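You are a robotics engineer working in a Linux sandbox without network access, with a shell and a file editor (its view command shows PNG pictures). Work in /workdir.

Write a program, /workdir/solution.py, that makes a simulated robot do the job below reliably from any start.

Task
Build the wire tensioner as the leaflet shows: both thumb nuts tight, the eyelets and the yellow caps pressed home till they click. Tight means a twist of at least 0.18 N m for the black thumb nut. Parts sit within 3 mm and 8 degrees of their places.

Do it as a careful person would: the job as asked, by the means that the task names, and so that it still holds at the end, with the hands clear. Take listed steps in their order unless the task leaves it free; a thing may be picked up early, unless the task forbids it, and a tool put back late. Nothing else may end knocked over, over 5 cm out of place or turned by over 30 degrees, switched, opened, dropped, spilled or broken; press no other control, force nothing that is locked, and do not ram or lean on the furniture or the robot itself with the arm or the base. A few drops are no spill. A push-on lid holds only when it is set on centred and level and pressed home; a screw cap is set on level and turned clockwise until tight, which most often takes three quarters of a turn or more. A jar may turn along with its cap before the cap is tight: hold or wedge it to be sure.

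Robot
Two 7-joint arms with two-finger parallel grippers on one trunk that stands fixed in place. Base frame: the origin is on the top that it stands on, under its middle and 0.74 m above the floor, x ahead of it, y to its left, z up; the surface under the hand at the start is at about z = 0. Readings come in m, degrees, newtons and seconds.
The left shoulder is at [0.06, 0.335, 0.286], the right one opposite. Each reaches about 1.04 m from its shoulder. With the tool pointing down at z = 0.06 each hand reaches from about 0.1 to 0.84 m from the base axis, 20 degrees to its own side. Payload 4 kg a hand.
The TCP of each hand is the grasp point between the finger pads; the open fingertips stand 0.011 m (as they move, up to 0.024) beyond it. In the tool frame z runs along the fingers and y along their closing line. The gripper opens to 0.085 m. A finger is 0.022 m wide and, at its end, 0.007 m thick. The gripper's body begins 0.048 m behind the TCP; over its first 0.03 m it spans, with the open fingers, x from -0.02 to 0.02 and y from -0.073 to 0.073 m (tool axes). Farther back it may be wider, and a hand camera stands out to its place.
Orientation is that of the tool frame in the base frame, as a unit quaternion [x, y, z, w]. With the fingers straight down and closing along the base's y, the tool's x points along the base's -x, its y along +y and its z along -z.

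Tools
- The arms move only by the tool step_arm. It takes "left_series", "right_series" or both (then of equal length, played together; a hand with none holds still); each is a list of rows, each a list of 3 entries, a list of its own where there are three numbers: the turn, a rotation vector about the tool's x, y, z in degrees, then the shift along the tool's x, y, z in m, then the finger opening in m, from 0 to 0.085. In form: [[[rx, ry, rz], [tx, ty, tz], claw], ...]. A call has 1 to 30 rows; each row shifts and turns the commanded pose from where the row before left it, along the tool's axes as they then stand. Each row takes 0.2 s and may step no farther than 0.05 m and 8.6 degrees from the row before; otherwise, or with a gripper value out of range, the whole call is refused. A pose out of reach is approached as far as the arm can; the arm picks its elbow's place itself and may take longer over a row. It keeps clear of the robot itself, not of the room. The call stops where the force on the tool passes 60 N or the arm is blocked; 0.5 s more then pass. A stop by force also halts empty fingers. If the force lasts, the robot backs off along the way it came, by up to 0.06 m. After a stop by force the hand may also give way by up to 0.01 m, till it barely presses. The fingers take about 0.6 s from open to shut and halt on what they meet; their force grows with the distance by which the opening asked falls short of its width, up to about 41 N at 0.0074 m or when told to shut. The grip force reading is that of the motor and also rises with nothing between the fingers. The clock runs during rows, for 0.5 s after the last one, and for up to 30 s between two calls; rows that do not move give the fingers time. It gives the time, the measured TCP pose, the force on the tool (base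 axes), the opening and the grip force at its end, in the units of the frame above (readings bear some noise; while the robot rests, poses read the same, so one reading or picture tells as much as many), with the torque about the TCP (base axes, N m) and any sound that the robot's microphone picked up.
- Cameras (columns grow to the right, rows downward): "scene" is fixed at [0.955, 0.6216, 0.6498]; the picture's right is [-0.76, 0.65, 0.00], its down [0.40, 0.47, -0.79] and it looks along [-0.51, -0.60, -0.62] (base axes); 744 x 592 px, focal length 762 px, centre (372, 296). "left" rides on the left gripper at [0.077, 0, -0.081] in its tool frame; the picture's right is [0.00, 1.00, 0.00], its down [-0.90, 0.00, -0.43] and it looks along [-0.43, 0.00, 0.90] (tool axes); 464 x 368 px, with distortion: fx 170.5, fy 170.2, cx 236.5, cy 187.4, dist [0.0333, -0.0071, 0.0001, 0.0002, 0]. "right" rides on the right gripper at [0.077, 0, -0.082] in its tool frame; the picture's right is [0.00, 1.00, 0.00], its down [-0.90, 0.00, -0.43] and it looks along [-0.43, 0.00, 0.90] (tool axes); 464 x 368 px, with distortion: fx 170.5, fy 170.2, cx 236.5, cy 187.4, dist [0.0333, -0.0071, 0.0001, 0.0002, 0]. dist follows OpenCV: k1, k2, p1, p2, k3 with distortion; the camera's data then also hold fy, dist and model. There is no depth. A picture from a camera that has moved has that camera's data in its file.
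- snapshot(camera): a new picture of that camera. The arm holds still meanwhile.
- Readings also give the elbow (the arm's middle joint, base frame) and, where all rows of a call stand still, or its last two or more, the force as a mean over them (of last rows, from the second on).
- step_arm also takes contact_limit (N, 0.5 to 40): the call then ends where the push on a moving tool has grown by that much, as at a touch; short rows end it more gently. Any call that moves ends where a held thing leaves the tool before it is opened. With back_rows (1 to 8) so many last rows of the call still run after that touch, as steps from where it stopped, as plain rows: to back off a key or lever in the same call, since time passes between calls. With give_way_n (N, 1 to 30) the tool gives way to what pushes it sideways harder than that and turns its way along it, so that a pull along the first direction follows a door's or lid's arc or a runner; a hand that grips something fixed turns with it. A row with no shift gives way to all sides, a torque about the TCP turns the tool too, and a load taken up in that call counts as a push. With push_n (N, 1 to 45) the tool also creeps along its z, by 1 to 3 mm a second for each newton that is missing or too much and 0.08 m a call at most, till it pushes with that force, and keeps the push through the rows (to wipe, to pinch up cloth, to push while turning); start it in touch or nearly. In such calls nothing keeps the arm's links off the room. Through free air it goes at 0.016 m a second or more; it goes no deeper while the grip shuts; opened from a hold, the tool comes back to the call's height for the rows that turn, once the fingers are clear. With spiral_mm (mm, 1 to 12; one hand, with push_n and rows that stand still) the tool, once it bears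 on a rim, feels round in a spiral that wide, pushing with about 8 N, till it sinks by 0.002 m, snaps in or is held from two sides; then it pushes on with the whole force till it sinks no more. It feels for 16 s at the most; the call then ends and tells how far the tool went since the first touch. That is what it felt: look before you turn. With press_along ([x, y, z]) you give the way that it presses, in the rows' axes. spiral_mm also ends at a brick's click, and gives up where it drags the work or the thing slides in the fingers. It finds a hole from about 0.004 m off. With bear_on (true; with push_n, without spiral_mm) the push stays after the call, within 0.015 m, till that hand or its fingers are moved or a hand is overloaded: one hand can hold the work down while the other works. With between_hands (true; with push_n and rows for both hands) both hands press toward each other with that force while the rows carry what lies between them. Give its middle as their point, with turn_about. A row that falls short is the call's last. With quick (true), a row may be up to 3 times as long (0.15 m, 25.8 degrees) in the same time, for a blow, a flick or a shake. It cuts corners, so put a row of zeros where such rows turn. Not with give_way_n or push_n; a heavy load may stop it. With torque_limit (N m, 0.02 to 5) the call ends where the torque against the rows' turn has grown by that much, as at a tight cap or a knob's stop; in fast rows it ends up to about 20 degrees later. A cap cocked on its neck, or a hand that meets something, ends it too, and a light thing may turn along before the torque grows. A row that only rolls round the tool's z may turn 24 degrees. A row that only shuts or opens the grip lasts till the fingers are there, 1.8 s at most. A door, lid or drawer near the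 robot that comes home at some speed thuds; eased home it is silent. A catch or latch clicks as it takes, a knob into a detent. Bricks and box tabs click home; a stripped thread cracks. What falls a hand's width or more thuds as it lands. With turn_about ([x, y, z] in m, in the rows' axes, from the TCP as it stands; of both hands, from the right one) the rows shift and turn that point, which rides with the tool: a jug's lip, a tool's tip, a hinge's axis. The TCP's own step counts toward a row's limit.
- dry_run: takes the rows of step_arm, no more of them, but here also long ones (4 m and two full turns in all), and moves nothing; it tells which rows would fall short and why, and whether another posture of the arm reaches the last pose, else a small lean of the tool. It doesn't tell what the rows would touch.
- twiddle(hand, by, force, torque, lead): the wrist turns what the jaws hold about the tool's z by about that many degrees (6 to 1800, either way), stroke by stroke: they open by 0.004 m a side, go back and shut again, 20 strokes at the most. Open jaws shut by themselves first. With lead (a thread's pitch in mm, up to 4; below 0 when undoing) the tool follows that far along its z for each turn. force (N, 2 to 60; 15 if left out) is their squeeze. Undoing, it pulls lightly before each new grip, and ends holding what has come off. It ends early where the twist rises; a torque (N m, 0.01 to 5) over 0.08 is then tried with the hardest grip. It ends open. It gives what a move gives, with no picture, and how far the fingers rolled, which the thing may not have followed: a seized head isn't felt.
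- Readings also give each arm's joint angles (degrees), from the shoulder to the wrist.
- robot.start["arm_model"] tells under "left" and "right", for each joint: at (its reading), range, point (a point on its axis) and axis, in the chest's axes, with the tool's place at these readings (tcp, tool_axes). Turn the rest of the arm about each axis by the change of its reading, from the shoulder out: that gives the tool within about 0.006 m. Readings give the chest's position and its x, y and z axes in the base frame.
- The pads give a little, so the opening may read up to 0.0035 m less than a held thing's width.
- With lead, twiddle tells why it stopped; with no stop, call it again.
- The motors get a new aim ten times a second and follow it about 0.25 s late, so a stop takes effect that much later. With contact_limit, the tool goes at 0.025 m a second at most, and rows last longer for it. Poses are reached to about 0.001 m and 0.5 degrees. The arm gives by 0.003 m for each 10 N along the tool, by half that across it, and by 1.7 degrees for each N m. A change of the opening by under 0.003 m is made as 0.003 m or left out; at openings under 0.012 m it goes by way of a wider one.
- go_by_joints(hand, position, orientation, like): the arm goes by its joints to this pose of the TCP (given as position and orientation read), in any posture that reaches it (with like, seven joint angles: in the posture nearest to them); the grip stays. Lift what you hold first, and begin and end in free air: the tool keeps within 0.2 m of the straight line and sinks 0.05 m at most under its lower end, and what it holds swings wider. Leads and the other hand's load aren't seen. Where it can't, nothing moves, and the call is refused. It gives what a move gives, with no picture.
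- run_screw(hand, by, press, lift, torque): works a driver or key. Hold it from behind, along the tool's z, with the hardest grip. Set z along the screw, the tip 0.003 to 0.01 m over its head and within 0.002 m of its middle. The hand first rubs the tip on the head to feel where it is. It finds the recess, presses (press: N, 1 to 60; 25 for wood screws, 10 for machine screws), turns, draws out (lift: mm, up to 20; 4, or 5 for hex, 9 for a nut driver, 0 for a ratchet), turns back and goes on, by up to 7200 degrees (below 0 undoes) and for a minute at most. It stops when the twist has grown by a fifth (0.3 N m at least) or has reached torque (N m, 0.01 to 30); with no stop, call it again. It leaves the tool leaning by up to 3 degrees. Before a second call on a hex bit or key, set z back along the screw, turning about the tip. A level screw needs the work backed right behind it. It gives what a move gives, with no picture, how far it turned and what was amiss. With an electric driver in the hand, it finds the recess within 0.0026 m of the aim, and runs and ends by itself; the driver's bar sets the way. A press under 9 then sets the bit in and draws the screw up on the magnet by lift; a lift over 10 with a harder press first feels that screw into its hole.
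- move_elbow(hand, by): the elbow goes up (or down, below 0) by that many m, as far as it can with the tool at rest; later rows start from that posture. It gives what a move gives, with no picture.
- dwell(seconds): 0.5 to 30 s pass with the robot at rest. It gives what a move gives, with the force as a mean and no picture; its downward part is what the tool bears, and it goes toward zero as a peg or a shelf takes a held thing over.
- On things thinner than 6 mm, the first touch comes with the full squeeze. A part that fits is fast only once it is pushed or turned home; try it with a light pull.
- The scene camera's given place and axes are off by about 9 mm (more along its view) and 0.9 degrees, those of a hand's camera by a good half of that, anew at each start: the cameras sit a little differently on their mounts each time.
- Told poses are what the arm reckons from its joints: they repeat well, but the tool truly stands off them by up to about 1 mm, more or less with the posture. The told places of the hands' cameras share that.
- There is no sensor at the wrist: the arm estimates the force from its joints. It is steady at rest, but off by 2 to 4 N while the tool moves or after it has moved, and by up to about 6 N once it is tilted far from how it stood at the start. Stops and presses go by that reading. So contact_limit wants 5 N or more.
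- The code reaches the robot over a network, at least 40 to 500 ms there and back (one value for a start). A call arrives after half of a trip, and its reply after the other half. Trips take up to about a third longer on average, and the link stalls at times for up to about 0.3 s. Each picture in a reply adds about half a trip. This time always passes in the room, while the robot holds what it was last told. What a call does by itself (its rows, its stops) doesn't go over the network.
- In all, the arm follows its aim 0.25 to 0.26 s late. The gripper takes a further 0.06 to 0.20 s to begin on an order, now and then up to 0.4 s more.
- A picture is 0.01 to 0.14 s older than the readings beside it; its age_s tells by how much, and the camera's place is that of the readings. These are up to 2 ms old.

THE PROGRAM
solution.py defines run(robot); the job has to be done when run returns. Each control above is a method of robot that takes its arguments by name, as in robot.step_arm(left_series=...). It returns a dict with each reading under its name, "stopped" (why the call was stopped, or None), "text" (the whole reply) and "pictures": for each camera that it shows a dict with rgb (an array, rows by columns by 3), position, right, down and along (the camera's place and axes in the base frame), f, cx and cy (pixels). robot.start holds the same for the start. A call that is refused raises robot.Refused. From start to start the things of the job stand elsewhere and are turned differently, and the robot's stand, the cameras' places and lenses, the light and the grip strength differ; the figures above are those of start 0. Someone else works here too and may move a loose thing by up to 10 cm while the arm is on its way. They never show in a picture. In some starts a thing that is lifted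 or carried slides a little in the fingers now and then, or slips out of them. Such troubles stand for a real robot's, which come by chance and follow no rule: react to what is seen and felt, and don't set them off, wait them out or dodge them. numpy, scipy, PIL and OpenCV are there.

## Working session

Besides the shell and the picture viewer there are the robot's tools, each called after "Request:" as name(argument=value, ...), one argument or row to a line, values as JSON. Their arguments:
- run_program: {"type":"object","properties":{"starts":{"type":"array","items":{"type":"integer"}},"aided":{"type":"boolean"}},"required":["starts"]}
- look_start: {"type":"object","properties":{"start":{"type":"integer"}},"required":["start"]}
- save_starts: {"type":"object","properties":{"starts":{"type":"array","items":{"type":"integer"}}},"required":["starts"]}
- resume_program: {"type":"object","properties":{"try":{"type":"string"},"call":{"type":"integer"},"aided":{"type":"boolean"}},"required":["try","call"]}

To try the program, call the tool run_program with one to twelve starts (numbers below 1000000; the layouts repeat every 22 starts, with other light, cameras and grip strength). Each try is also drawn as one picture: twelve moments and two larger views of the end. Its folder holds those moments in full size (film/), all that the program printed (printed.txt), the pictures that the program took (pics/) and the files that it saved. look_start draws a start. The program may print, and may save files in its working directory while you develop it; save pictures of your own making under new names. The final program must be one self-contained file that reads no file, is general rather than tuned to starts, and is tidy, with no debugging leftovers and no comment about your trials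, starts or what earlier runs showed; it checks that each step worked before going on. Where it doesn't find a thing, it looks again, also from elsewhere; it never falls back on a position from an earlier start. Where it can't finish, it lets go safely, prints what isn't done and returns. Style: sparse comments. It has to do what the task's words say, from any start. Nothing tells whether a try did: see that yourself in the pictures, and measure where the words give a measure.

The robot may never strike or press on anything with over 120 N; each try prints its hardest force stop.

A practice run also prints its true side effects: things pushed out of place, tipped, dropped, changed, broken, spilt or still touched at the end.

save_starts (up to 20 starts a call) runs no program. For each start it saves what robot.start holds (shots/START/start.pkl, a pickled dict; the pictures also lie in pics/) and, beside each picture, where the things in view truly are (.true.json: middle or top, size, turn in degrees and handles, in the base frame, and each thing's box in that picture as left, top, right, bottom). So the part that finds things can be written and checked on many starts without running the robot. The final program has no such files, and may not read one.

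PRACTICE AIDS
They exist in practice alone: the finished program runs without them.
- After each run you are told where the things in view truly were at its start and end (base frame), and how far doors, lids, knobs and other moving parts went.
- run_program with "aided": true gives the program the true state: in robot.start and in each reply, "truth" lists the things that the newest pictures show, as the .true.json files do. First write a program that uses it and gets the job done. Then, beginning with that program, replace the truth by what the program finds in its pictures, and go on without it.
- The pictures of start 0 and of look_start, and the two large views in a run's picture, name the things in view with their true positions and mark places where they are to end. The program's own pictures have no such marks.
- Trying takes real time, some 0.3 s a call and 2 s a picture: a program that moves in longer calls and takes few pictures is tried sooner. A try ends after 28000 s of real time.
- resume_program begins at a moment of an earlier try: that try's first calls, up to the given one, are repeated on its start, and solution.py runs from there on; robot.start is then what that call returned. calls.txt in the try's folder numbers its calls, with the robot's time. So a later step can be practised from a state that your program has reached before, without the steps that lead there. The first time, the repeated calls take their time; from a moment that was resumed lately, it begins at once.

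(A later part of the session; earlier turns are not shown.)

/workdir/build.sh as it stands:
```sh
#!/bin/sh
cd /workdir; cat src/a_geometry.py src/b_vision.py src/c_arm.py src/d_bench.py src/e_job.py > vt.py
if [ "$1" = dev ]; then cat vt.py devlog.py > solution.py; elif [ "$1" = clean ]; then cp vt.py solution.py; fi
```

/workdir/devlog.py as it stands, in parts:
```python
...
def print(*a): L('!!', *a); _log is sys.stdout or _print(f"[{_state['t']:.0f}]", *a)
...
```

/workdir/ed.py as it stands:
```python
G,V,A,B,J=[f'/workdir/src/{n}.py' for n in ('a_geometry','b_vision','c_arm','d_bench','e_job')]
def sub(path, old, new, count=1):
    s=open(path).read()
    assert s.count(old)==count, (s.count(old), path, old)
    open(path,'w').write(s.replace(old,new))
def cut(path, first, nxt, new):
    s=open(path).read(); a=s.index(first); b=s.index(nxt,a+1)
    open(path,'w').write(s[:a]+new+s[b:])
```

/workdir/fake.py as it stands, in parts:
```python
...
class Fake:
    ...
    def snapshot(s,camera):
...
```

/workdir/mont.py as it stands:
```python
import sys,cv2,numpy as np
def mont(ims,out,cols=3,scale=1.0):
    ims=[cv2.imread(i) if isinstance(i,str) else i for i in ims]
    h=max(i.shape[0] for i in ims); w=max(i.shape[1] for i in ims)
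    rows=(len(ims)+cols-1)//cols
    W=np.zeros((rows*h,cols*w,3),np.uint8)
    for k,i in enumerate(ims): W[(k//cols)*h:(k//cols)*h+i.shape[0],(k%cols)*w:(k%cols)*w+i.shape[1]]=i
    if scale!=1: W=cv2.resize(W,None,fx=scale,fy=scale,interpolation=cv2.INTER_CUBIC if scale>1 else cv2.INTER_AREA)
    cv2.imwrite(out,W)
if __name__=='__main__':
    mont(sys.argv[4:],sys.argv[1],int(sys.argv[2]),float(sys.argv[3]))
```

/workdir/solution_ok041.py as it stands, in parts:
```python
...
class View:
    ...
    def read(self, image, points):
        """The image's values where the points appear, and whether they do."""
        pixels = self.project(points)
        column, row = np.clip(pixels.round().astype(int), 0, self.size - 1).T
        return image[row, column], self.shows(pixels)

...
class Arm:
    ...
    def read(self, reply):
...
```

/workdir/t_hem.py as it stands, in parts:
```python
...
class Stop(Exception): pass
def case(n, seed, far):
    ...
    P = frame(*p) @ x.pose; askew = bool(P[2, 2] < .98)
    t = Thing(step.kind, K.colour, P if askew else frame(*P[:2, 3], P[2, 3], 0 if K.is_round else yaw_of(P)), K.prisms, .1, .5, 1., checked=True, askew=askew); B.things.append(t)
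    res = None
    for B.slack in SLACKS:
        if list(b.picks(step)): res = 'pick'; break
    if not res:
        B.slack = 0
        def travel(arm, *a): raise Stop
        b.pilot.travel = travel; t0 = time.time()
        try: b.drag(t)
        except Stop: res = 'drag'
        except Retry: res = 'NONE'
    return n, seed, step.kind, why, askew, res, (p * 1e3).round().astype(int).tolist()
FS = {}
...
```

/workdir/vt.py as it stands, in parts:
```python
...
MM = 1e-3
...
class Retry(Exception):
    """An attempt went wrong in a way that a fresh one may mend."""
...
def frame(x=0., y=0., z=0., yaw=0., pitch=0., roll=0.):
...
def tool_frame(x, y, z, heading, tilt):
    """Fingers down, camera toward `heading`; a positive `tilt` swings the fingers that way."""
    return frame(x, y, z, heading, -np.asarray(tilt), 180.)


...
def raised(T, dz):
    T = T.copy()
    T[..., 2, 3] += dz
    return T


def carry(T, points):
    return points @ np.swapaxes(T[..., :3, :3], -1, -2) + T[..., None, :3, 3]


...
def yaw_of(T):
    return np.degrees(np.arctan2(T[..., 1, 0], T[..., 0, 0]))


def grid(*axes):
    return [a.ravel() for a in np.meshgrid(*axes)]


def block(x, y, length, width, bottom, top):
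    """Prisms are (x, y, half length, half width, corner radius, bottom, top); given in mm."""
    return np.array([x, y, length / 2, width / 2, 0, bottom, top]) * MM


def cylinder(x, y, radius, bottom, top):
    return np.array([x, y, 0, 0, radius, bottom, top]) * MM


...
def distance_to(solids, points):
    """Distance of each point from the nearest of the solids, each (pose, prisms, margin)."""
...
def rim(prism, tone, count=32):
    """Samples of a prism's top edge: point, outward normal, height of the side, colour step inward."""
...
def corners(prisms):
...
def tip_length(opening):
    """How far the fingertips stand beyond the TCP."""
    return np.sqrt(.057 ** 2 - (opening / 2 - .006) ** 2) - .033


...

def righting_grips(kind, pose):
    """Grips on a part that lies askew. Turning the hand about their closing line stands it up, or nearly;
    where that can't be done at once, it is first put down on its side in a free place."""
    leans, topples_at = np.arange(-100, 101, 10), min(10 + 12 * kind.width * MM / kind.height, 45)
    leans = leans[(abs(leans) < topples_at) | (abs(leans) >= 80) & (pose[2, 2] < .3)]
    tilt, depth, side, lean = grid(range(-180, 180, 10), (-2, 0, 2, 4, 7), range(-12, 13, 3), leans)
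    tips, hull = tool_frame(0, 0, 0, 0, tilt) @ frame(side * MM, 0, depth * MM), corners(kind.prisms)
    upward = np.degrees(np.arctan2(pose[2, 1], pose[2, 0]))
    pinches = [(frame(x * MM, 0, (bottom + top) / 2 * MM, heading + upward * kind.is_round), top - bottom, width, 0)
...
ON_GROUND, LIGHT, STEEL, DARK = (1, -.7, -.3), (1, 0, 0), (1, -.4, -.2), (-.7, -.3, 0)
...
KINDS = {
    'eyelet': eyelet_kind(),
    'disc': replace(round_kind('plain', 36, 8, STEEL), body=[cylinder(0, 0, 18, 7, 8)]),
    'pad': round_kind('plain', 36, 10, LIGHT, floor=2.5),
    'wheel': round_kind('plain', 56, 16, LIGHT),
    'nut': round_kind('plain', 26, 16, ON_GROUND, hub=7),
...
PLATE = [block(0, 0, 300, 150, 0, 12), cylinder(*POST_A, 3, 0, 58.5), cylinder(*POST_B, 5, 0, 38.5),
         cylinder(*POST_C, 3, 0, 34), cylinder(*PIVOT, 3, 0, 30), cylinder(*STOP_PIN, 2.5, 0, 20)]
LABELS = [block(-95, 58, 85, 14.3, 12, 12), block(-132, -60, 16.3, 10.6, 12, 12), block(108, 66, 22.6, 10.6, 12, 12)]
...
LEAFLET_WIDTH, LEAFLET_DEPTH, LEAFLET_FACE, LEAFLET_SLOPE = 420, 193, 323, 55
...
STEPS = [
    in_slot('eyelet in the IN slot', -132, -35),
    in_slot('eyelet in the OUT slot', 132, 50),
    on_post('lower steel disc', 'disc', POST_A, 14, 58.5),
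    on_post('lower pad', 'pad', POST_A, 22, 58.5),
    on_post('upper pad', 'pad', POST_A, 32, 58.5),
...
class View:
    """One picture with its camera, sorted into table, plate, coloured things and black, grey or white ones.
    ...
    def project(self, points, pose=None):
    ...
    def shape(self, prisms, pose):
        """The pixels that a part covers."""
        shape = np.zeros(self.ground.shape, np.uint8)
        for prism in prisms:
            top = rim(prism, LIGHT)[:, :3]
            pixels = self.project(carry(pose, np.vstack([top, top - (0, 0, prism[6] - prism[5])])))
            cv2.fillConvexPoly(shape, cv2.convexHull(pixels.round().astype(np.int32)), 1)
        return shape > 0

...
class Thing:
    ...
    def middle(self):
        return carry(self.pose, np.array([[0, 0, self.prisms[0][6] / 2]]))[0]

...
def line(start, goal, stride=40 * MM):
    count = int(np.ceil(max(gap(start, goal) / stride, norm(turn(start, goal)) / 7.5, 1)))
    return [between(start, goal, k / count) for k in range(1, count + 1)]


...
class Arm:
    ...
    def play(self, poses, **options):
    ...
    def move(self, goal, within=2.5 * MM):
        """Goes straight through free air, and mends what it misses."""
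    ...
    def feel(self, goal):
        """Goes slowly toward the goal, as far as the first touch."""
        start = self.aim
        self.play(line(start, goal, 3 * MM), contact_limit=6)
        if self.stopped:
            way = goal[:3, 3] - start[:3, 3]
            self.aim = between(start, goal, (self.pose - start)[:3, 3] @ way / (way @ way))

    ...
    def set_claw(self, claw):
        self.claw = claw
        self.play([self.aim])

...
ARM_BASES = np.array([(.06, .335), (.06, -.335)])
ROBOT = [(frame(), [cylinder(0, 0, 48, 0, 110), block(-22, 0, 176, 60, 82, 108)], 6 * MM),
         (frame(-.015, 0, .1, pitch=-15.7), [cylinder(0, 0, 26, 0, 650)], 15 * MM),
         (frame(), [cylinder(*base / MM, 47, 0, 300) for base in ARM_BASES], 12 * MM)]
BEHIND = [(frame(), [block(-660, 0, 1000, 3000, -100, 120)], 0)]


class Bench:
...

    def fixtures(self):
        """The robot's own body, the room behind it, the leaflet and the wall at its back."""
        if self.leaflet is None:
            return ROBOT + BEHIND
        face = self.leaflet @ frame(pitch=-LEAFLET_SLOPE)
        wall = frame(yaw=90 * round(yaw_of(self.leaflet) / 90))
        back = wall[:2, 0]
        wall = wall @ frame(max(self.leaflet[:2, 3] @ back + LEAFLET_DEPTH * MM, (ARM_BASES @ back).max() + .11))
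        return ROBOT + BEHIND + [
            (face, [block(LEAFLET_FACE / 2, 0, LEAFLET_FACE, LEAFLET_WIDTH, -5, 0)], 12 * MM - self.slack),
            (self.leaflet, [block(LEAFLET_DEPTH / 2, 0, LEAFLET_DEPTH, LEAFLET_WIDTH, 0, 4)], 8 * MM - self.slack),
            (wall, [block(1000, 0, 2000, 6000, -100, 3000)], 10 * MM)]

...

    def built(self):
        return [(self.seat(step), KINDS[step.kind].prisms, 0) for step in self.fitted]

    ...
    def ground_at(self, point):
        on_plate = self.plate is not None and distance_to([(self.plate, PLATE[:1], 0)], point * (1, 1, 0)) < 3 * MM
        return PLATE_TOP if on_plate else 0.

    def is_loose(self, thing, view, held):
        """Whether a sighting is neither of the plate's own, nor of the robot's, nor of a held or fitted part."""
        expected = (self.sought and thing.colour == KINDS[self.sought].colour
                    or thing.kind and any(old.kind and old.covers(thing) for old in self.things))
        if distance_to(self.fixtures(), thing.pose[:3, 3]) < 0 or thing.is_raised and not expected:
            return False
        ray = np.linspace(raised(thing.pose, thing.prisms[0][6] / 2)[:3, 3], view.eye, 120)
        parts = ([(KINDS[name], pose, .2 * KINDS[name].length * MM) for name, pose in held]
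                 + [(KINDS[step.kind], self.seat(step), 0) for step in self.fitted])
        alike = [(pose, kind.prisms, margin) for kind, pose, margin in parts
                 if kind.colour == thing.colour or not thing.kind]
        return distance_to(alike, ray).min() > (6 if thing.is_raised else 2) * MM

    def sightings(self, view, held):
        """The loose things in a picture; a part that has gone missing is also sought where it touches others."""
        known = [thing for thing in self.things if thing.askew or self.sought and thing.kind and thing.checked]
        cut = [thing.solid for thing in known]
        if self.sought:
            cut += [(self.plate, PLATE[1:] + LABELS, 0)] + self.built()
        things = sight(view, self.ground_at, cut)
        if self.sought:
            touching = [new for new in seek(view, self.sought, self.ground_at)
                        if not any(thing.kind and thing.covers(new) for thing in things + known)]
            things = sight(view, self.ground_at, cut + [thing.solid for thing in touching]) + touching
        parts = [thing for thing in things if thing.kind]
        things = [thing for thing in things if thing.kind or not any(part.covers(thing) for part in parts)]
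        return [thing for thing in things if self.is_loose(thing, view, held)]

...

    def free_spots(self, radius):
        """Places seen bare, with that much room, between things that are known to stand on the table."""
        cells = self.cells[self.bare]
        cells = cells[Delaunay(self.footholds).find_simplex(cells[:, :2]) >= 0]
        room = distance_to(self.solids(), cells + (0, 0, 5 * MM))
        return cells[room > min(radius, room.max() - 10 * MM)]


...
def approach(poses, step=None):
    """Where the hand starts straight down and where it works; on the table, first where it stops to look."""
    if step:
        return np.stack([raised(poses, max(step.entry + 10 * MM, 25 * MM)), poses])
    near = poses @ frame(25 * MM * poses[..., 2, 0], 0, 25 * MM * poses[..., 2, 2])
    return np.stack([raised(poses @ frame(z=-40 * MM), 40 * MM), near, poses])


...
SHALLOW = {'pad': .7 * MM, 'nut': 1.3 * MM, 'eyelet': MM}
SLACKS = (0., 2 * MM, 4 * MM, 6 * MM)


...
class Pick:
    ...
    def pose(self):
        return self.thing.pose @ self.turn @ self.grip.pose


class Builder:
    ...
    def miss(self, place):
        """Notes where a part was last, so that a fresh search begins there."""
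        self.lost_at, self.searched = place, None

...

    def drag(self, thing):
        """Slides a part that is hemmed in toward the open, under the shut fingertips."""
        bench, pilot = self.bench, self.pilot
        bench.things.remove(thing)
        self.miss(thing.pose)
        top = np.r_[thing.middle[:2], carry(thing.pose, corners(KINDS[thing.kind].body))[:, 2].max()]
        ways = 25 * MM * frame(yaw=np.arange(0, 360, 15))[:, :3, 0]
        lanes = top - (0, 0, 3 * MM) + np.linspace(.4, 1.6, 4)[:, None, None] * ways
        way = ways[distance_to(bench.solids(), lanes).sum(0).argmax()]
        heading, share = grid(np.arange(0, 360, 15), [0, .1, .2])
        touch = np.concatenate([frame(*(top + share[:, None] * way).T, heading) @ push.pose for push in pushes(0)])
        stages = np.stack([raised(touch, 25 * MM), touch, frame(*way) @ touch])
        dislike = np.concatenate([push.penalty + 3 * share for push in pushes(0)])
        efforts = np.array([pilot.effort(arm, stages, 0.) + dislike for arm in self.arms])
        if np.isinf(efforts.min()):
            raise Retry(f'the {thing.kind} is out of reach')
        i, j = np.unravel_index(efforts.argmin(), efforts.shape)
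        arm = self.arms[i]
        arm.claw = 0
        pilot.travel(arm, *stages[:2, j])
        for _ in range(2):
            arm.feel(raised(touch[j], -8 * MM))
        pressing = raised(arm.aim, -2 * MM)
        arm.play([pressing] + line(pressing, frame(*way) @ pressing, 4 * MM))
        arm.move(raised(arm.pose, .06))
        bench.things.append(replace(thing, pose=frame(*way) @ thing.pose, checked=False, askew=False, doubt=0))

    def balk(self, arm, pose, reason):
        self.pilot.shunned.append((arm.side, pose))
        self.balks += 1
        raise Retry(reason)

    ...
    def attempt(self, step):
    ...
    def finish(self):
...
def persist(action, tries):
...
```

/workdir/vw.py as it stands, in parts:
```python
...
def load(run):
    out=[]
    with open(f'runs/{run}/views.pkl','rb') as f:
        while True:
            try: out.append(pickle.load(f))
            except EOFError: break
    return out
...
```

Request:
run_program(
  starts=[20],
  aided=true,
)

```text
start 20: the program ran to its end; ended at 168 s after 106 calls; force stops 0; side effects: none; picture: runs/042_start20/film.png
truly, at the start (base frame, m): tensioner plate middle [0.45, -0.055, 0.029], turned 0.0 degrees; steel pressure disc middle [0.228, -0.14, 0.004], turned 66.0 degrees; white wiper pad middle [0.443, -0.234, 0.005], turned -29.0 degrees; white wiper pad middle [0.41, 0.099, 0.005], turned -2.0 degrees; steel pressure disc middle [0.332, 0.17, 0.004], turned 14.0 degrees; tension wheel middle [0.206, 0.021, 0.008], turned 131.0 degrees; orange dancer arm middle [0.67, -0.067, 0.016], turned -80.0 degrees; pink guide pulley middle [0.799, -0.22, 0.006], turned -7.0 degrees; pink guide pulley middle [0.831, -0.045, 0.006], turned 43.0 degrees; black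 thumb nut middle [0.334, 0.06, 0.008], turned 151.0 degrees; black thumb nut middle [0.399, 0.165, 0.008], turned 102.0 degrees; yellow retaining cap middle [0.605, 0.15, 0.007], turned 46.0 degrees; yellow retaining cap middle [0.684, 0.146, 0.007], turned 18.0 degrees; yellow retaining cap middle [0.485, 0.154, 0.007], turned 34.0 degrees; red wire eyelet middle [0.641, -0.209, 0.007], turned 153.0 degrees; red wire eyelet middle [0.732, -0.008, 0.007], turned 173.0 degrees
truly, at the end (base frame, m): tensioner plate middle [0.45, -0.055, 0.029], turned 0.0 degrees; steel pressure disc middle [0.228, -0.14, 0.004], turned 66.0 degrees; white wiper pad middle [0.443, -0.234, 0.005], turned -29.0 degrees; white wiper pad middle [0.41, 0.099, 0.005], turned -2.0 degrees; steel pressure disc middle [0.332, 0.17, 0.004], turned 14.0 degrees; tension wheel middle [0.206, 0.021, 0.008], turned 131.0 degrees; orange dancer arm middle [0.67, -0.067, 0.016], turned -80.0 degrees; pink guide pulley middle [0.799, -0.22, 0.006], turned -7.0 degrees; pink guide pulley middle [0.831, -0.045, 0.006], turned 43.0 degrees; black thumb nut middle [0.334, 0.06, 0.008], turned 151.0 degrees; black thumb nut middle [0.399, 0.165, 0.008], turned 102.0 degrees; yellow retaining cap middle [0.605, 0.15, 0.007], turned 46.0 degrees; yellow retaining cap middle [0.684, 0.146, 0.007], turned 18.0 degrees; yellow retaining cap middle [0.485, 0.154, 0.007], turned 34.0 degrees; red wire eyelet middle [0.641, -0.209, 0.007], turned 153.0 degrees; red wire eyelet middle [0.732, -0.008, 0.007], turned 173.0 degrees
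[58] right [0.06  0.335] -40 -40 0 0 every row is in reach
[65] right [0.06  0.335] -40 0 35 90 every row is in reach
[65] right [0.06  0.335] -40 0 -35 -90 no posture
[82] left [ 0.06  -0.335] 40 -40 0 0 every row is in reach
[82] left [ 0.06  -0.335] 40 0 35 90 no posture
[88] left [ 0.06  -0.335] 40 0 -35 -90 every row is in reach
[103] right (0, 0) 50 -40 0 0 every row is in reach
[108] right (0, 0) 50 0 35 90 every row is in reach
[116] right (0, 0) 50 0 -35 -90 every row is in reach
[116] right (0, 0) -60 -40 0 0 no posture
[116] right (0, 0) -60 0 35 90 no posture
[116] right (0, 0) -60 0 -35 -90 no posture
[128] left (0, 0) 0 -40 0 0 every row is in reach
[133] left (0, 0) 0 0 35 90 every row is in reach
[142] left (0, 0) 0 0 -35 -90 every row is in reach
[145] left [0.06  0.335] -60 -40 0 0 every row is in reach
[151] left [0.06  0.335] -60 0 35 90 every row is in reach
[160] left [0.06  0.335] -60 0 -35 -90 every row is in reach
```

```bash
cd /workdir && cat > t_foot.py <<'E'
import pickle,cv2,numpy as np,sys
from vt import *
from mont import mont
f=open(f'runs/{sys.argv[1]}/views.pkl','rb'); V=[]
while True:
    try: V.append(pickle.load(f))
    except EOFError: break
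ims=[]
for d in V[-14:]:
    p=dict(d['picture']); p['rgb']=cv2.imdecode(p['rgb'],1); v=View(p,d['mount'])
    im=cv2.resize(p['rgb'][...,::-1].copy(),None,fx=2,fy=2,interpolation=cv2.INTER_CUBIC)
    for P,ps,_ in ROBOT:
        for pr in ps:
            for z in ([pr[5],pr[5]+.03,pr[5]+.06] if pr[4] else pr[5:]):
                q=rim(pr,LIGHT,60)[:,:3]; q[:,2]=z
                for x,y in v.project(carry(P,q)): 
                    if x>-1e3: cv2.circle(im,(int(2*x+.5),int(2*y+.5)),1,(0,0,255),-1)
    ims.append(im[100:600,150:780])
mont([ims[i] for i in (0,1,4,5,6,7,8,10,11)],'m.png',3)
E
python t_foot.py 042_start20
```

```text
(no output)
```

View /workdir/m.png

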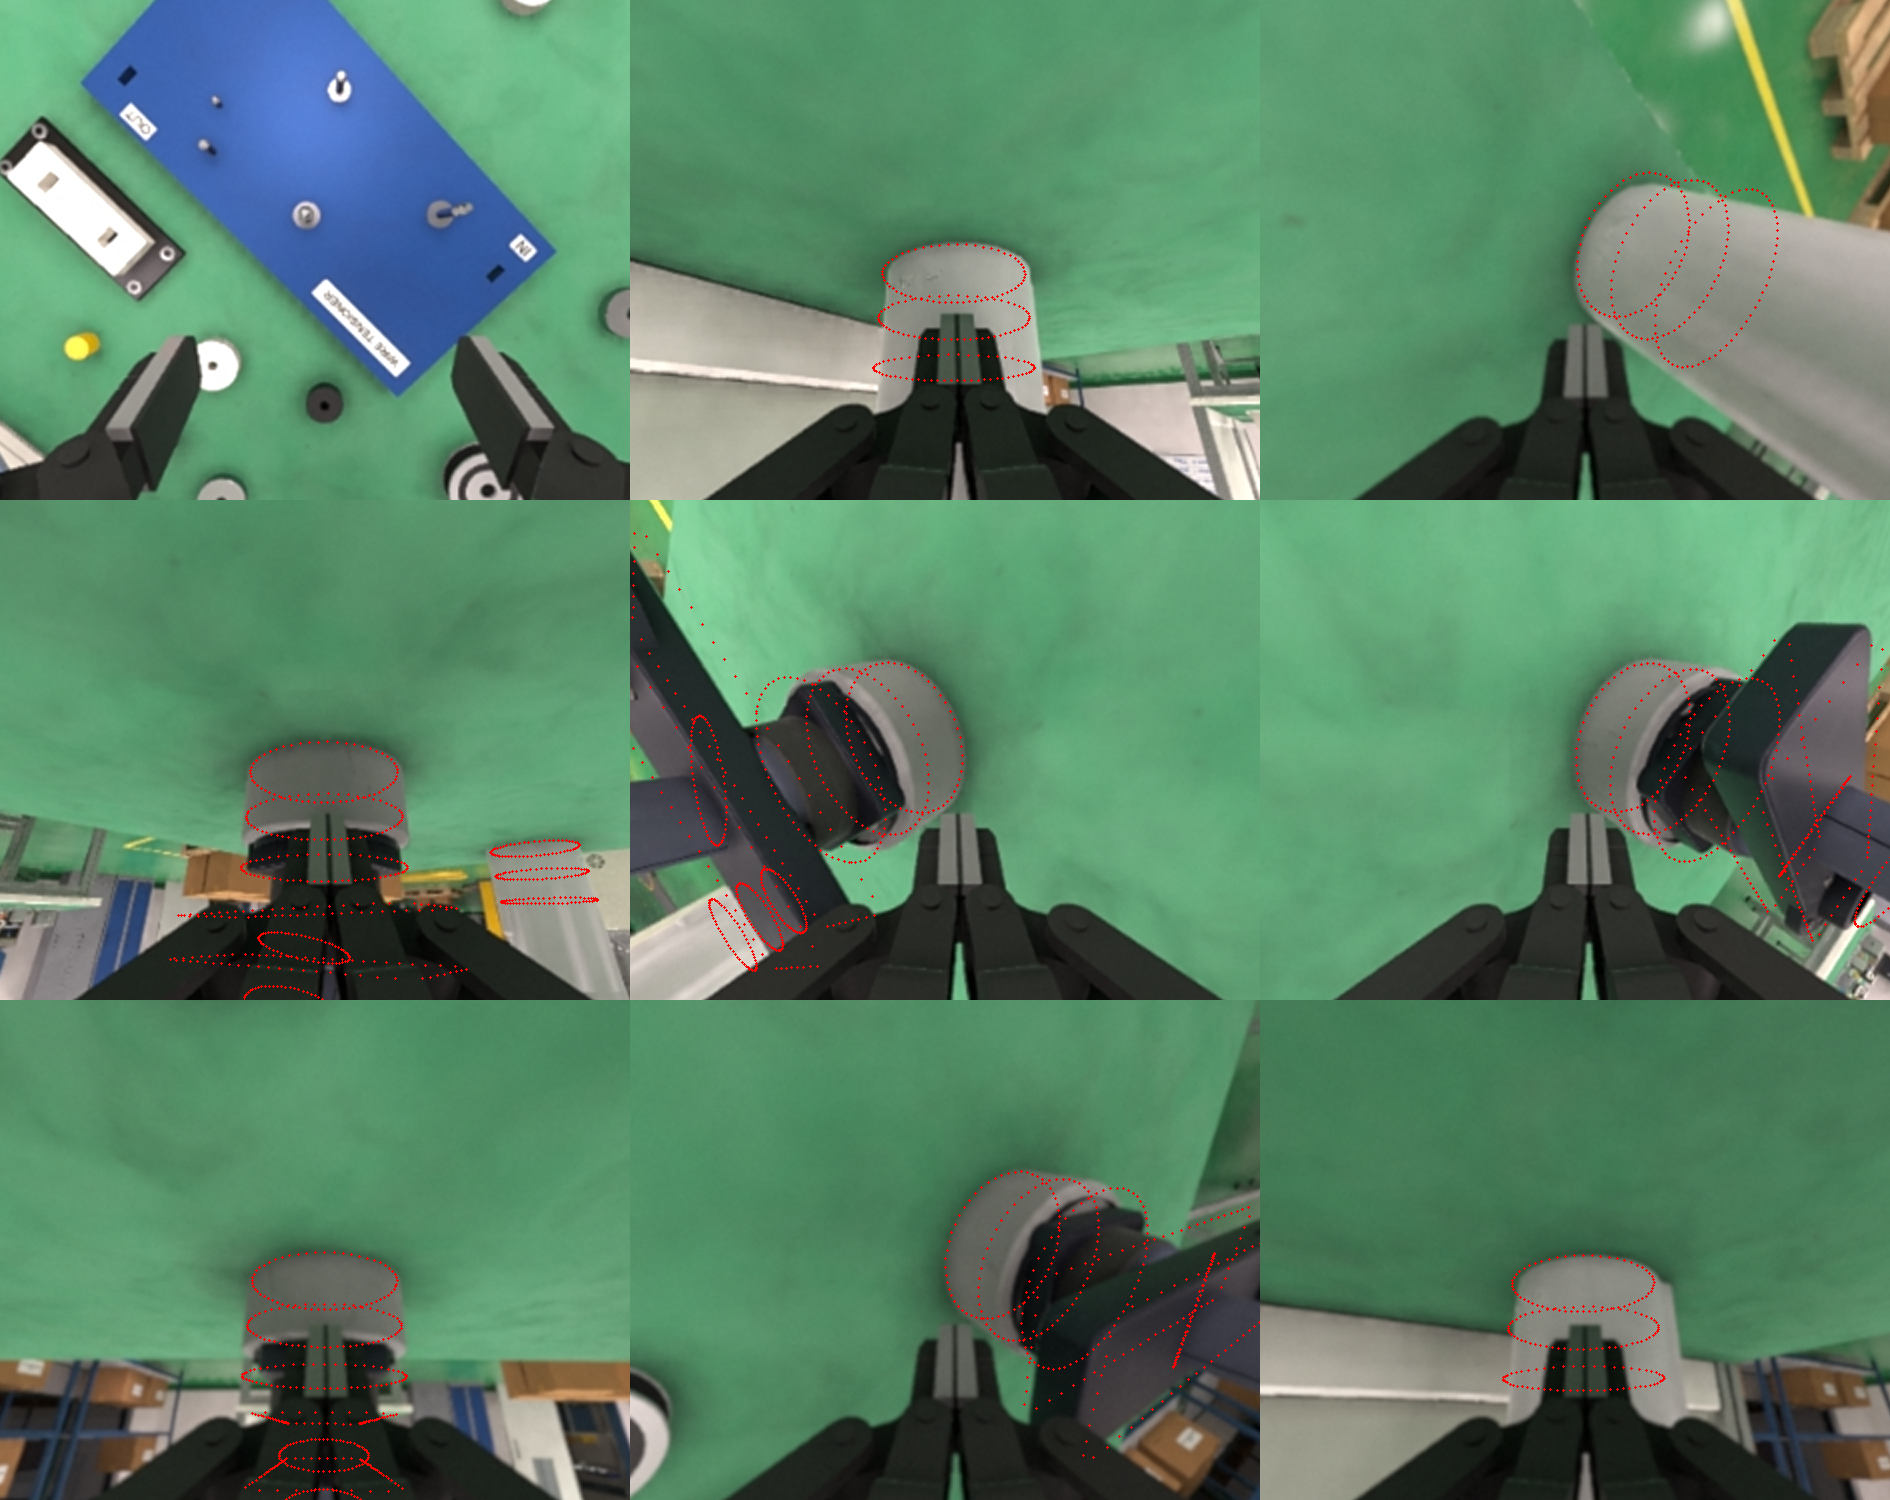

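```bash
cd /workdir && cat > e11.py <<'E'
from ed import *
sub(G, '''def righting_grips(kind, pose):''', '''def fingertips():
    """Tool poses, upright or leaning any way, with the lowest edge of the shut fingertips at the origin."""
    tilts, rolls = np.transpose([(tilt, 0) for tilt in (0, -20, 20, -35, 35, -45)] + [(0, roll) for roll in (-30, 30)])
    heading, lean = grid(np.arange(0, 360, 15), range(len(tilts)))
    hands = tool_frame(0, 0, 0, heading, tilts[lean]) @ frame(roll=rolls[lean])
    return hands @ frame(*(np.sign(hands[:, 2, :2].round(3)) * (10 * MM, 6 * MM)).T, -tip_length(0))


def righting_grips(kind, pose):''')
sub(V, '''            cv2.fillConvexPoly(shape, cv2.convexHull(pixels.round().astype(np.int32)), 1)
''', '''            pixels = pixels[pixels[:, 0] > -1e4]
            if len(pixels):
                cv2.fillConvexPoly(shape, cv2.convexHull(pixels.round().astype(np.int32)), 1)
''')
sub(B, "cylinder(0, 0, 48, 0, 110)", "cylinder(0, 0, 50, 0, 110)")
sub(B, '''BEHIND = [(frame(), [block(-660, 0, 1000, 3000, -100, 120)], 0)]
''', '''BEHIND = [(frame(), [block(-660, 0, 1000, 3000, -100, 120)], 0)]
SLACKS = (0., 2 * MM, 4 * MM, 6 * MM)
''')
sub(J, '''SLACKS = (0., 2 * MM, 4 * MM, 6 * MM)
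''', '')
cut(B, "    def fixtures(self):", "    def built(self):", '''    def fixtures(self, slack=0.):
        """The robot's own body, the room behind it, the leaflet and the wall at its back."""
        robot = [(pose, prisms, max(margin - 1.4 * slack, 3 * MM)) for pose, prisms, margin in ROBOT] + BEHIND
        if self.leaflet is None:
            return robot
        face = self.leaflet @ frame(pitch=-LEAFLET_SLOPE)
        wall = frame(yaw=90 * round(yaw_of(self.leaflet) / 90))
        back = wall[:2, 0]
        wall = wall @ frame(max(self.leaflet[:2, 3] @ back + LEAFLET_DEPTH * MM, (ARM_BASES @ back).max() + .11))
        return robot + [
            (face, [block(LEAFLET_FACE / 2, 0, LEAFLET_FACE, LEAFLET_WIDTH, -5, 0)], 12 * MM - slack),
            (self.leaflet, [block(LEAFLET_DEPTH / 2, 0, LEAFLET_DEPTH, LEAFLET_WIDTH, 0, 4)], 8 * MM - slack),
            (wall, [block(1000, 0, 2000, 6000, -100, 3000)], 10 * MM)]

    def solids(self, without=None):
        """Everything to keep clear of; `slack` comes off the margins where a part is hemmed in."""
        solids = [(thing.pose, thing.prisms, MM + .008 * thing.seen_from - self.slack * (1 if thing.kind else 2))
                  for thing in self.things if thing is not without]
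        if self.plate is not None:
            solids += [(self.plate, PLATE, .5 * MM)] + self.built()
        return solids + self.fixtures(self.slack)

''')
sub(B, '''        if distance_to(self.fixtures(), thing.pose[:3, 3]) < 0 or thing.is_raised and not expected:
''', '''        fixtures = self.fixtures(SLACKS[-1] if expected else 0.)
        if distance_to(fixtures, thing.pose[:3, 3]) < 0 or thing.is_raised and not expected:
''')
sub(B, "cut += [(self.plate, PLATE[1:] + LABELS, 0)] + self.built()", "cut += [(self.plate, PLATE[1:] + LABELS, 0)] + self.built() + ROBOT")
sub(B, '''    def free_spots(self, radius):''', '''    def strokes(self, thing):
        """Ways to slide a part toward the open, on its top and then from behind: the places where the fingertips
        may begin, the likeliest first, and how they go from there."""
        body = carry(thing.pose, corners(KINDS[thing.kind].body))
        top, foot = (np.r_[thing.middle[:2], z] for z in (body[:, 2].max(), self.ground_at(thing.middle) + 3 * MM))
        ways = frame(yaw=np.arange(0, 360, 15))[:, :3, 0]
        room = distance_to(self.solids(), top - (0, 0, 3 * MM) + np.linspace(0, 40 * MM, 5)[:, None, None] * ways)
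        gains = room.mean(0) - room[0]
        best = ways[gains.argmax()]
        yield True, top + np.outer([0, 2.5 * MM, 5 * MM], best), 25 * MM * best
        for i in np.argsort(-gains)[:(gains > 0).sum()]:
            behind = foot + (((body - foot) @ ways[i]).min() - 14 * MM) * ways[i]
            yield False, behind + np.outer([0, 4, -4, 8, -8], np.cross(ways[i], (0, 0, MM))), 50 * MM * ways[i]

    def free_spots(self, radius):''')
cut(J, "    def drag(self, thing):", "    def balk(self", '''    def choose_stroke(self, thing):
        bench, hands = self.bench, fingertips()
        for bench.slack in SLACKS[::3]:
            for on_top, places, way in bench.strokes(thing):
                touch = np.concatenate([frame(*place) @ hands for place in places])
                above = np.stack([approach(touch)[0], raised(touch, 25 * MM), raised(touch, 3 * MM * on_top)])
                along = np.stack([frame(*share * way) @ touch for share in (0, .25, .5, .75, 1)])
                dislike = 20 * (1 + touch[:, 2, 2]) ** .5 + np.arange(len(touch)) // len(hands) / 2
                efforts = np.array([self.pilot.effort(arm, above, 0., thing) + dislike for arm in self.arms])
                for arm, effort in zip(self.arms, efforts):
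                    able = np.isfinite(effort)
                    if able.any():
                        effort[able] += self.pilot.effort(arm, along[:, able], 0.) / 2
                if np.isfinite(efforts.min()):
                    i, j = np.unravel_index(efforts.argmin(), efforts.shape)
                    return self.arms[i], touch[j], frame(*way), on_top
        raise Retry(f'the {thing.kind} is out of reach')

    def drag(self, thing):
        """Slides a part that is hemmed in toward the open with the shut fingertips."""
        self.bench.things.remove(thing)
        self.miss(thing.pose)
        arm, touch, shift, on_top = self.choose_stroke(thing)
        arm.claw = 0
        self.pilot.travel(arm, approach(touch)[0])
        self.pilot.travel(arm, raised(touch, 25 * MM), touch)
        for _ in range(2):
            arm.feel(raised(touch, -8 * MM * on_top))
        if on_top:
            pressing = raised(arm.aim, -2 * MM)
            arm.play([pressing] + line(pressing, shift @ pressing, 4 * MM))
        else:
            arm.feel(shift @ arm.aim)
        self.bench.things.append(replace(thing, pose=shift @ thing.pose, checked=False, askew=False, doubt=0))
        arm.move(raised(arm.pose, 25 * MM))
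        arm.move(approach(raised(arm.pose, -15 * MM))[0])

''')
E
python e11.py && ./build.sh && python - <<'E'
from vt import *
h=fingertips()
c=carry(h,np.array([[x,y,tip_length(0)] for x in(-.011,.011) for y in(-.007,.007)]))
print((c[::24,:,2].min(1)*1e3).round(1), (c[::24].mean(1)*1e3).round(1))
E
sed -i 's/res = .drag.$/res = "drag" if ON[-1][3] else "shove"/; s/b.pilot.travel = travel; t0 = time.time()/b.pilot.travel = travel; ON = []; cs = b.choose_stroke; b.choose_stroke = lambda t: (ON.append(cs(t)), ON[-1])[1]/' t_hem.py
(time (python t_hem.py 40 .2 0 1 2 3 4 5 6 7 8 9 10 > h0.txt 2>&1 & python t_hem.py 40 .2 11 12 13 14 15 16 17 18 19 20 21 > h1.txt 2>&1; wait)) 2>&1 | grep real; cat h0.txt h1.txt | awk '{print $4,$6}' | sort | uniq -c; grep 'NONE\|shove' h0.txt h1.txt | head -50
```

```text
[ 0.  -0.3 -0.3 -0.6 -0.6 -0.7 -0.5 -0.5] [[ 0.   0.   0. ]
 [-9.4  0.   3.4]
 [ 9.4  0.   3.4]
 [-8.2  0.   5.7]
 [ 8.2  0.   5.7]
 [-7.1  0.   7.1]
 [ 0.  -5.2  3. ]
 [ 0.   5.2  3. ]]
real	8m20.162s
      2 * +
      5 base NONE
     10 base pick
      8 free NONE
    333 free pick
      2 jig NONE
     16 jig pick
     17 leaflet pick
      2 mast NONE
      4 mast pick
      7 plate NONE
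     76 plate pick
      7 posts NONE
     83 posts pick
      2 thing NONE
     44 thing pick
      2 value in
      1 wall NONE
h0.txt:0 15 cap posts True NONE [548, 64, 12]
h0.txt:0 33 cap free True NONE [172, 315, 0]
h0.txt:1 8 disc base True NONE [41, 282, 0]
h0.txt:1 17 cap plate True NONE [296, -53, 0]
h0.txt:2 8 pulley base False NONE [119, -359, 0]
h0.txt:3 13 cap plate True NONE [321, -165, 0]
h0.txt:5 4 eyelet thing False NONE [186, -56, 0]
h0.txt:5 37 nut free True NONE [386, -49, 0]
h0.txt:6 36 cap posts True NONE [287, -129, 12]
h0.txt:7 1 cap base True NONE [90, -279, 0]
h0.txt:9 12 eyelet plate False NONE [155, -2, 0]
h0.txt:9 24 lever posts False NONE [258, 42, 12]
h0.txt:9 38 lever posts True NONE [213, 58, 12]
h1.txt:11 22 cap thing True NONE [393, 141, 0]
h1.txt:11 35 nut free True NONE [948, -349, 0]
h1.txt:12 5 eyelet jig False NONE [98, -16, 12]
h1.txt:12 17 nut posts True NONE [321, 55, 12]
h1.txt:12 39 cap free True NONE [104, -114, 0]
h1.txt:15 3 eyelet plate False NONE [175, -57, 0]
h1.txt:15 4 nut mast False NONE [63, -4, 12]
h1.txt:15 5 cap free True NONE [241, 92, 0]
h1.txt:15 30 disc wall False NONE [599, 430, 0]
h1.txt:15 36 lever jig False NONE [105, 195, 12]
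h1.txt:16 3 pulley mast True NONE [69, 10, 0]
h1.txt:16 21 nut base False NONE [79, -277, 0]
h1.txt:17 29 cap posts True NONE [593, -162, 12]
h1.txt:18 4 cap free True NONE [41, -80, 0]
h1.txt:18 8 cap free True NONE [242, -89, 12]
h1.txt:18 13 cap posts False NONE [277, -37, 12]
h1.txt:19 19 cap plate True NONE [705, 5, 0]
h1.txt:19 20 eyelet base False NONE [128, 322, 0]
h1.txt:20 34 cap plate True NONE [608, 14, 0]
h1.txt:21 1 eyelet plate False NONE [290, -113, 0]
h1.txt:21 16 lever free True NONE [303, -46, 12]
```

```bash
cd /workdir && python - <<'E'
from ed import *
sub(J,"20 * (1 + touch[:, 2, 2]) ** .5","15 * norm(touch[:, 2, :2], axis=1)")
E
./build.sh; cat h0.txt h1.txt | grep NONE | awk '{print $1,$2}' > hard.txt
cat > t_hem2.py <<'E'
from t_hem import *
for l in open(sys.argv[1]).read().split('\n')[:-1][int(sys.argv[2])::2]:
    n,seed=map(int,l.split()); FS.setdefault(n,None); FS[n]=FS[n] or fake.Fake(n); t=time.time()
    print(*case(n,seed,.2),round(time.time()-t),flush=True)
E
python t_hem2.py hard.txt 0 > g0.txt 2>&1 & python t_hem2.py hard.txt 1 > g1.txt 2>&1; wait; sort -k6 g0.txt g1.txt
```

```text
1 8 disc base True NONE [41, 282, 0] 19
15 4 nut mast False NONE [63, -4, 12] 14
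12 39 cap free True drag [104, -114, 0] 1
15 36 lever jig False drag [105, 195, 12] 0
2 8 pulley base False drag [119, -359, 0] 6
19 20 eyelet base False drag [128, 322, 0] 1
9 12 eyelet plate False drag [155, -2, 0] 1
0 33 cap free True drag [172, 315, 0] 1
15 3 eyelet plate False drag [175, -57, 0] 1
5 4 eyelet thing False drag [186, -56, 0] 1
9 38 lever posts True drag [213, 58, 12] 9
15 5 cap free True drag [241, 92, 0] 1
18 8 cap free True drag [242, -89, 12] 2
9 24 lever posts False drag [258, 42, 12] 1
18 13 cap posts False drag [277, -37, 12] 1
6 36 cap posts True drag [287, -129, 12] 2
21 1 eyelet plate False drag [290, -113, 0] 1
1 17 cap plate True drag [296, -53, 0] 3
21 16 lever free True drag [303, -46, 12] 6
3 13 cap plate True drag [321, -165, 0] 2
12 17 nut posts True drag [321, 55, 12] 2
5 37 nut free True drag [386, -49, 0] 3
11 22 cap thing True drag [393, 141, 0] 2
18 4 cap free True drag [41, -80, 0] 2
0 15 cap posts True drag [548, 64, 12] 1
17 29 cap posts True drag [593, -162, 12] 1
15 30 disc wall False drag [599, 430, 0] 1
20 34 cap plate True drag [608, 14, 0] 1
19 19 cap plate True drag [705, 5, 0] 2
16 21 nut base False drag [79, -277, 0] 7
11 35 nut free True drag [948, -349, 0] 4
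12 5 eyelet jig False drag [98, -16, 12] 0
16 3 pulley mast True shove [69, 10, 0] 13
7 1 cap base True shove [90, -279, 0] 14
```

```bash
cd /workdir && grep -l resume *.py | head; sed -n 56,70p runs/041_start196/calls.txt | paste - - - -; python - <<'E'
import pickle
a=pickle.load(open('shots/20/start.pkl','rb')); b=pickle.load(open('shots/3/start.pkl','rb'))
print(a.keys()); print(a['arm_model']['left']['at'], b['arm_model']['left']['at'], a['chest position'], b['chest position'])
open('x9.py','w').write('''

# ---- experiment: go on from a moment of an earlier try
def run(robot):
    start = dict(robot.start); start['arm_model'] = %r
    start['pictures'] = {c: robot.snapshot(camera=c)['pictures'][c] for c in ('left', 'right', 'scene')}
    robot.start = start
    b = Builder(robot)
    for arm in b.arms: arm.set_claw(.085)
    persist(b.get_bearings, 3)
    for step in STEPS[:2]:
        print(step.name, persist(lambda: b.attempt(step), 14))
    b.finish()
''' % (a['arm_model'],))
E
cat vt.py devlog.py x9.py > solution.py
```

```text
56 77.5 s move_elbow	57 77.6 s snapshot	58 78.0 s dry_run	59 79.0 s step_arm
60 81.5 s step_arm	61 82.7 s step_arm	62 82.8 s snapshot	63 83.9 s step_arm
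64 84.1 s dry_run	65 89.6 s step_arm	66 90.8 s step_arm	67 91.0 s dry_run
68 92.5 s step_arm	69 92.6 s snapshot	70 102.8 s step_arm	
dict_keys(['stopped', 'text', 'time', 'left_position', 'left_orientation', 'left_ft_force', 'left_wrist_torque', 'left_opening', 'left_grasp_force', 'left_joint angles', 'left_elbow', 'right_position', 'right_orientation', 'right_ft_force', 'right_wrist_torque', 'right_opening', 'right_grasp_force', 'right_joint angles', 'right_elbow', 'chest position', 'chest axes', 'pictures', 'arm_model'])
[4.62, 7.4, -14.45, 92.89, 1.85, 80.04, 160.75] [-51.53, 34.23, -88.26, 91.66, 34.27, 87.52, 141.93] [-0.0001, -0.0001, 0.2858] [-0.0001, 0.0, 0.2858]
```

Request:
resume_program(
  try="041_start196",
  call=69,
  aided=true,
)

```text
start 196: the program ran to its end; ended at 491 s after 289 calls; force stops 0; side effects: none; picture: runs/043_start196/film.png
truly, at the start (base frame, m): tensioner plate middle [0.45, -0.055, 0.029], turned 0.0 degrees; steel pressure disc middle [0.228, -0.14, 0.004], turned 66.0 degrees; white wiper pad middle [0.443, -0.234, 0.005], turned -29.0 degrees; white wiper pad middle [0.41, 0.099, 0.005], turned -2.0 degrees; steel pressure disc middle [0.332, 0.17, 0.004], turned 14.0 degrees; tension wheel middle [0.206, 0.021, 0.008], turned 131.0 degrees; orange dancer arm middle [0.67, -0.067, 0.016], turned -80.0 degrees; pink guide pulley middle [0.799, -0.22, 0.006], turned -7.0 degrees; pink guide pulley middle [0.831, -0.045, 0.006], turned 43.0 degrees; black thumb nut middle [0.334, 0.06, 0.008], turned 151.0 degrees; black thumb nut middle [0.399, 0.165, 0.008], turned 102.0 degrees; yellow retaining cap middle [0.605, 0.15, 0.007], turned 46.0 degrees; yellow retaining cap middle [0.684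, 0.146, 0.007], turned 18.0 degrees; yellow retaining cap middle [0.485, 0.154, 0.007], turned 34.0 degrees; red wire eyelet middle [0.641, -0.209, 0.007], turned 153.0 degrees; red wire eyelet middle [0.732, -0.008, 0.007], turned 173.0 degrees
truly, at the end (base frame, m): tensioner plate middle [0.45, -0.055, 0.029], turned 0.0 degrees; steel pressure disc middle [0.228, -0.14, 0.004], turned 66.0 degrees; white wiper pad middle [0.443, -0.234, 0.005], turned -29.0 degrees; white wiper pad middle [0.41, 0.099, 0.005], turned -2.0 degrees; steel pressure disc middle [0.332, 0.17, 0.004], turned 14.0 degrees; tension wheel middle [0.206, 0.021, 0.008], turned 131.0 degrees; orange dancer arm middle [0.67, -0.067, 0.016], turned -80.0 degrees; pink guide pulley middle [0.799, -0.22, 0.006], turned -7.0 degrees; pink guide pulley middle [0.831, -0.045, 0.006], turned 43.0 degrees; black thumb nut middle [0.334, 0.06, 0.008], turned 151.0 degrees; black thumb nut middle [0.399, 0.165, 0.008], turned 102.0 degrees; yellow retaining cap middle [0.605, 0.15, 0.007], turned 46.0 degrees; yellow retaining cap middle [0.684, 0.146, 0.007], turned 18.0 degrees; yellow retaining cap middle [0.485, 0.154, 0.007], turned 34.0 degrees; red wire eyelet middle [0.056, 0.015, 0.011], turned 22.0 degrees; red wire eyelet middle [0.318, -0.09, 0.023], turned 0.0 degrees
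[204] eyelet in the IN slot True
[205] found no eyelet that can be taken and fitted
[235] found no eyelet that can be taken and fitted
[304] found no eyelet that can be taken and fitted
[357] found no eyelet that can be taken and fitted
[402] found no eyelet that can be taken and fitted
[469] the right hand did not get there: out of reach
[472] the right hand did not get there: out of reach
[474] the right hand did not get there: out of reach
[477] the right hand did not get there: out of reach
[479] the right hand did not get there: out of reach
[482] the right hand did not get there: out of reach
[484] the right hand did not get there: out of reach
[486] the right hand did not get there: out of reach
[489] the right hand did not get there: out of reach
[489] eyelet in the OUT slot False
```

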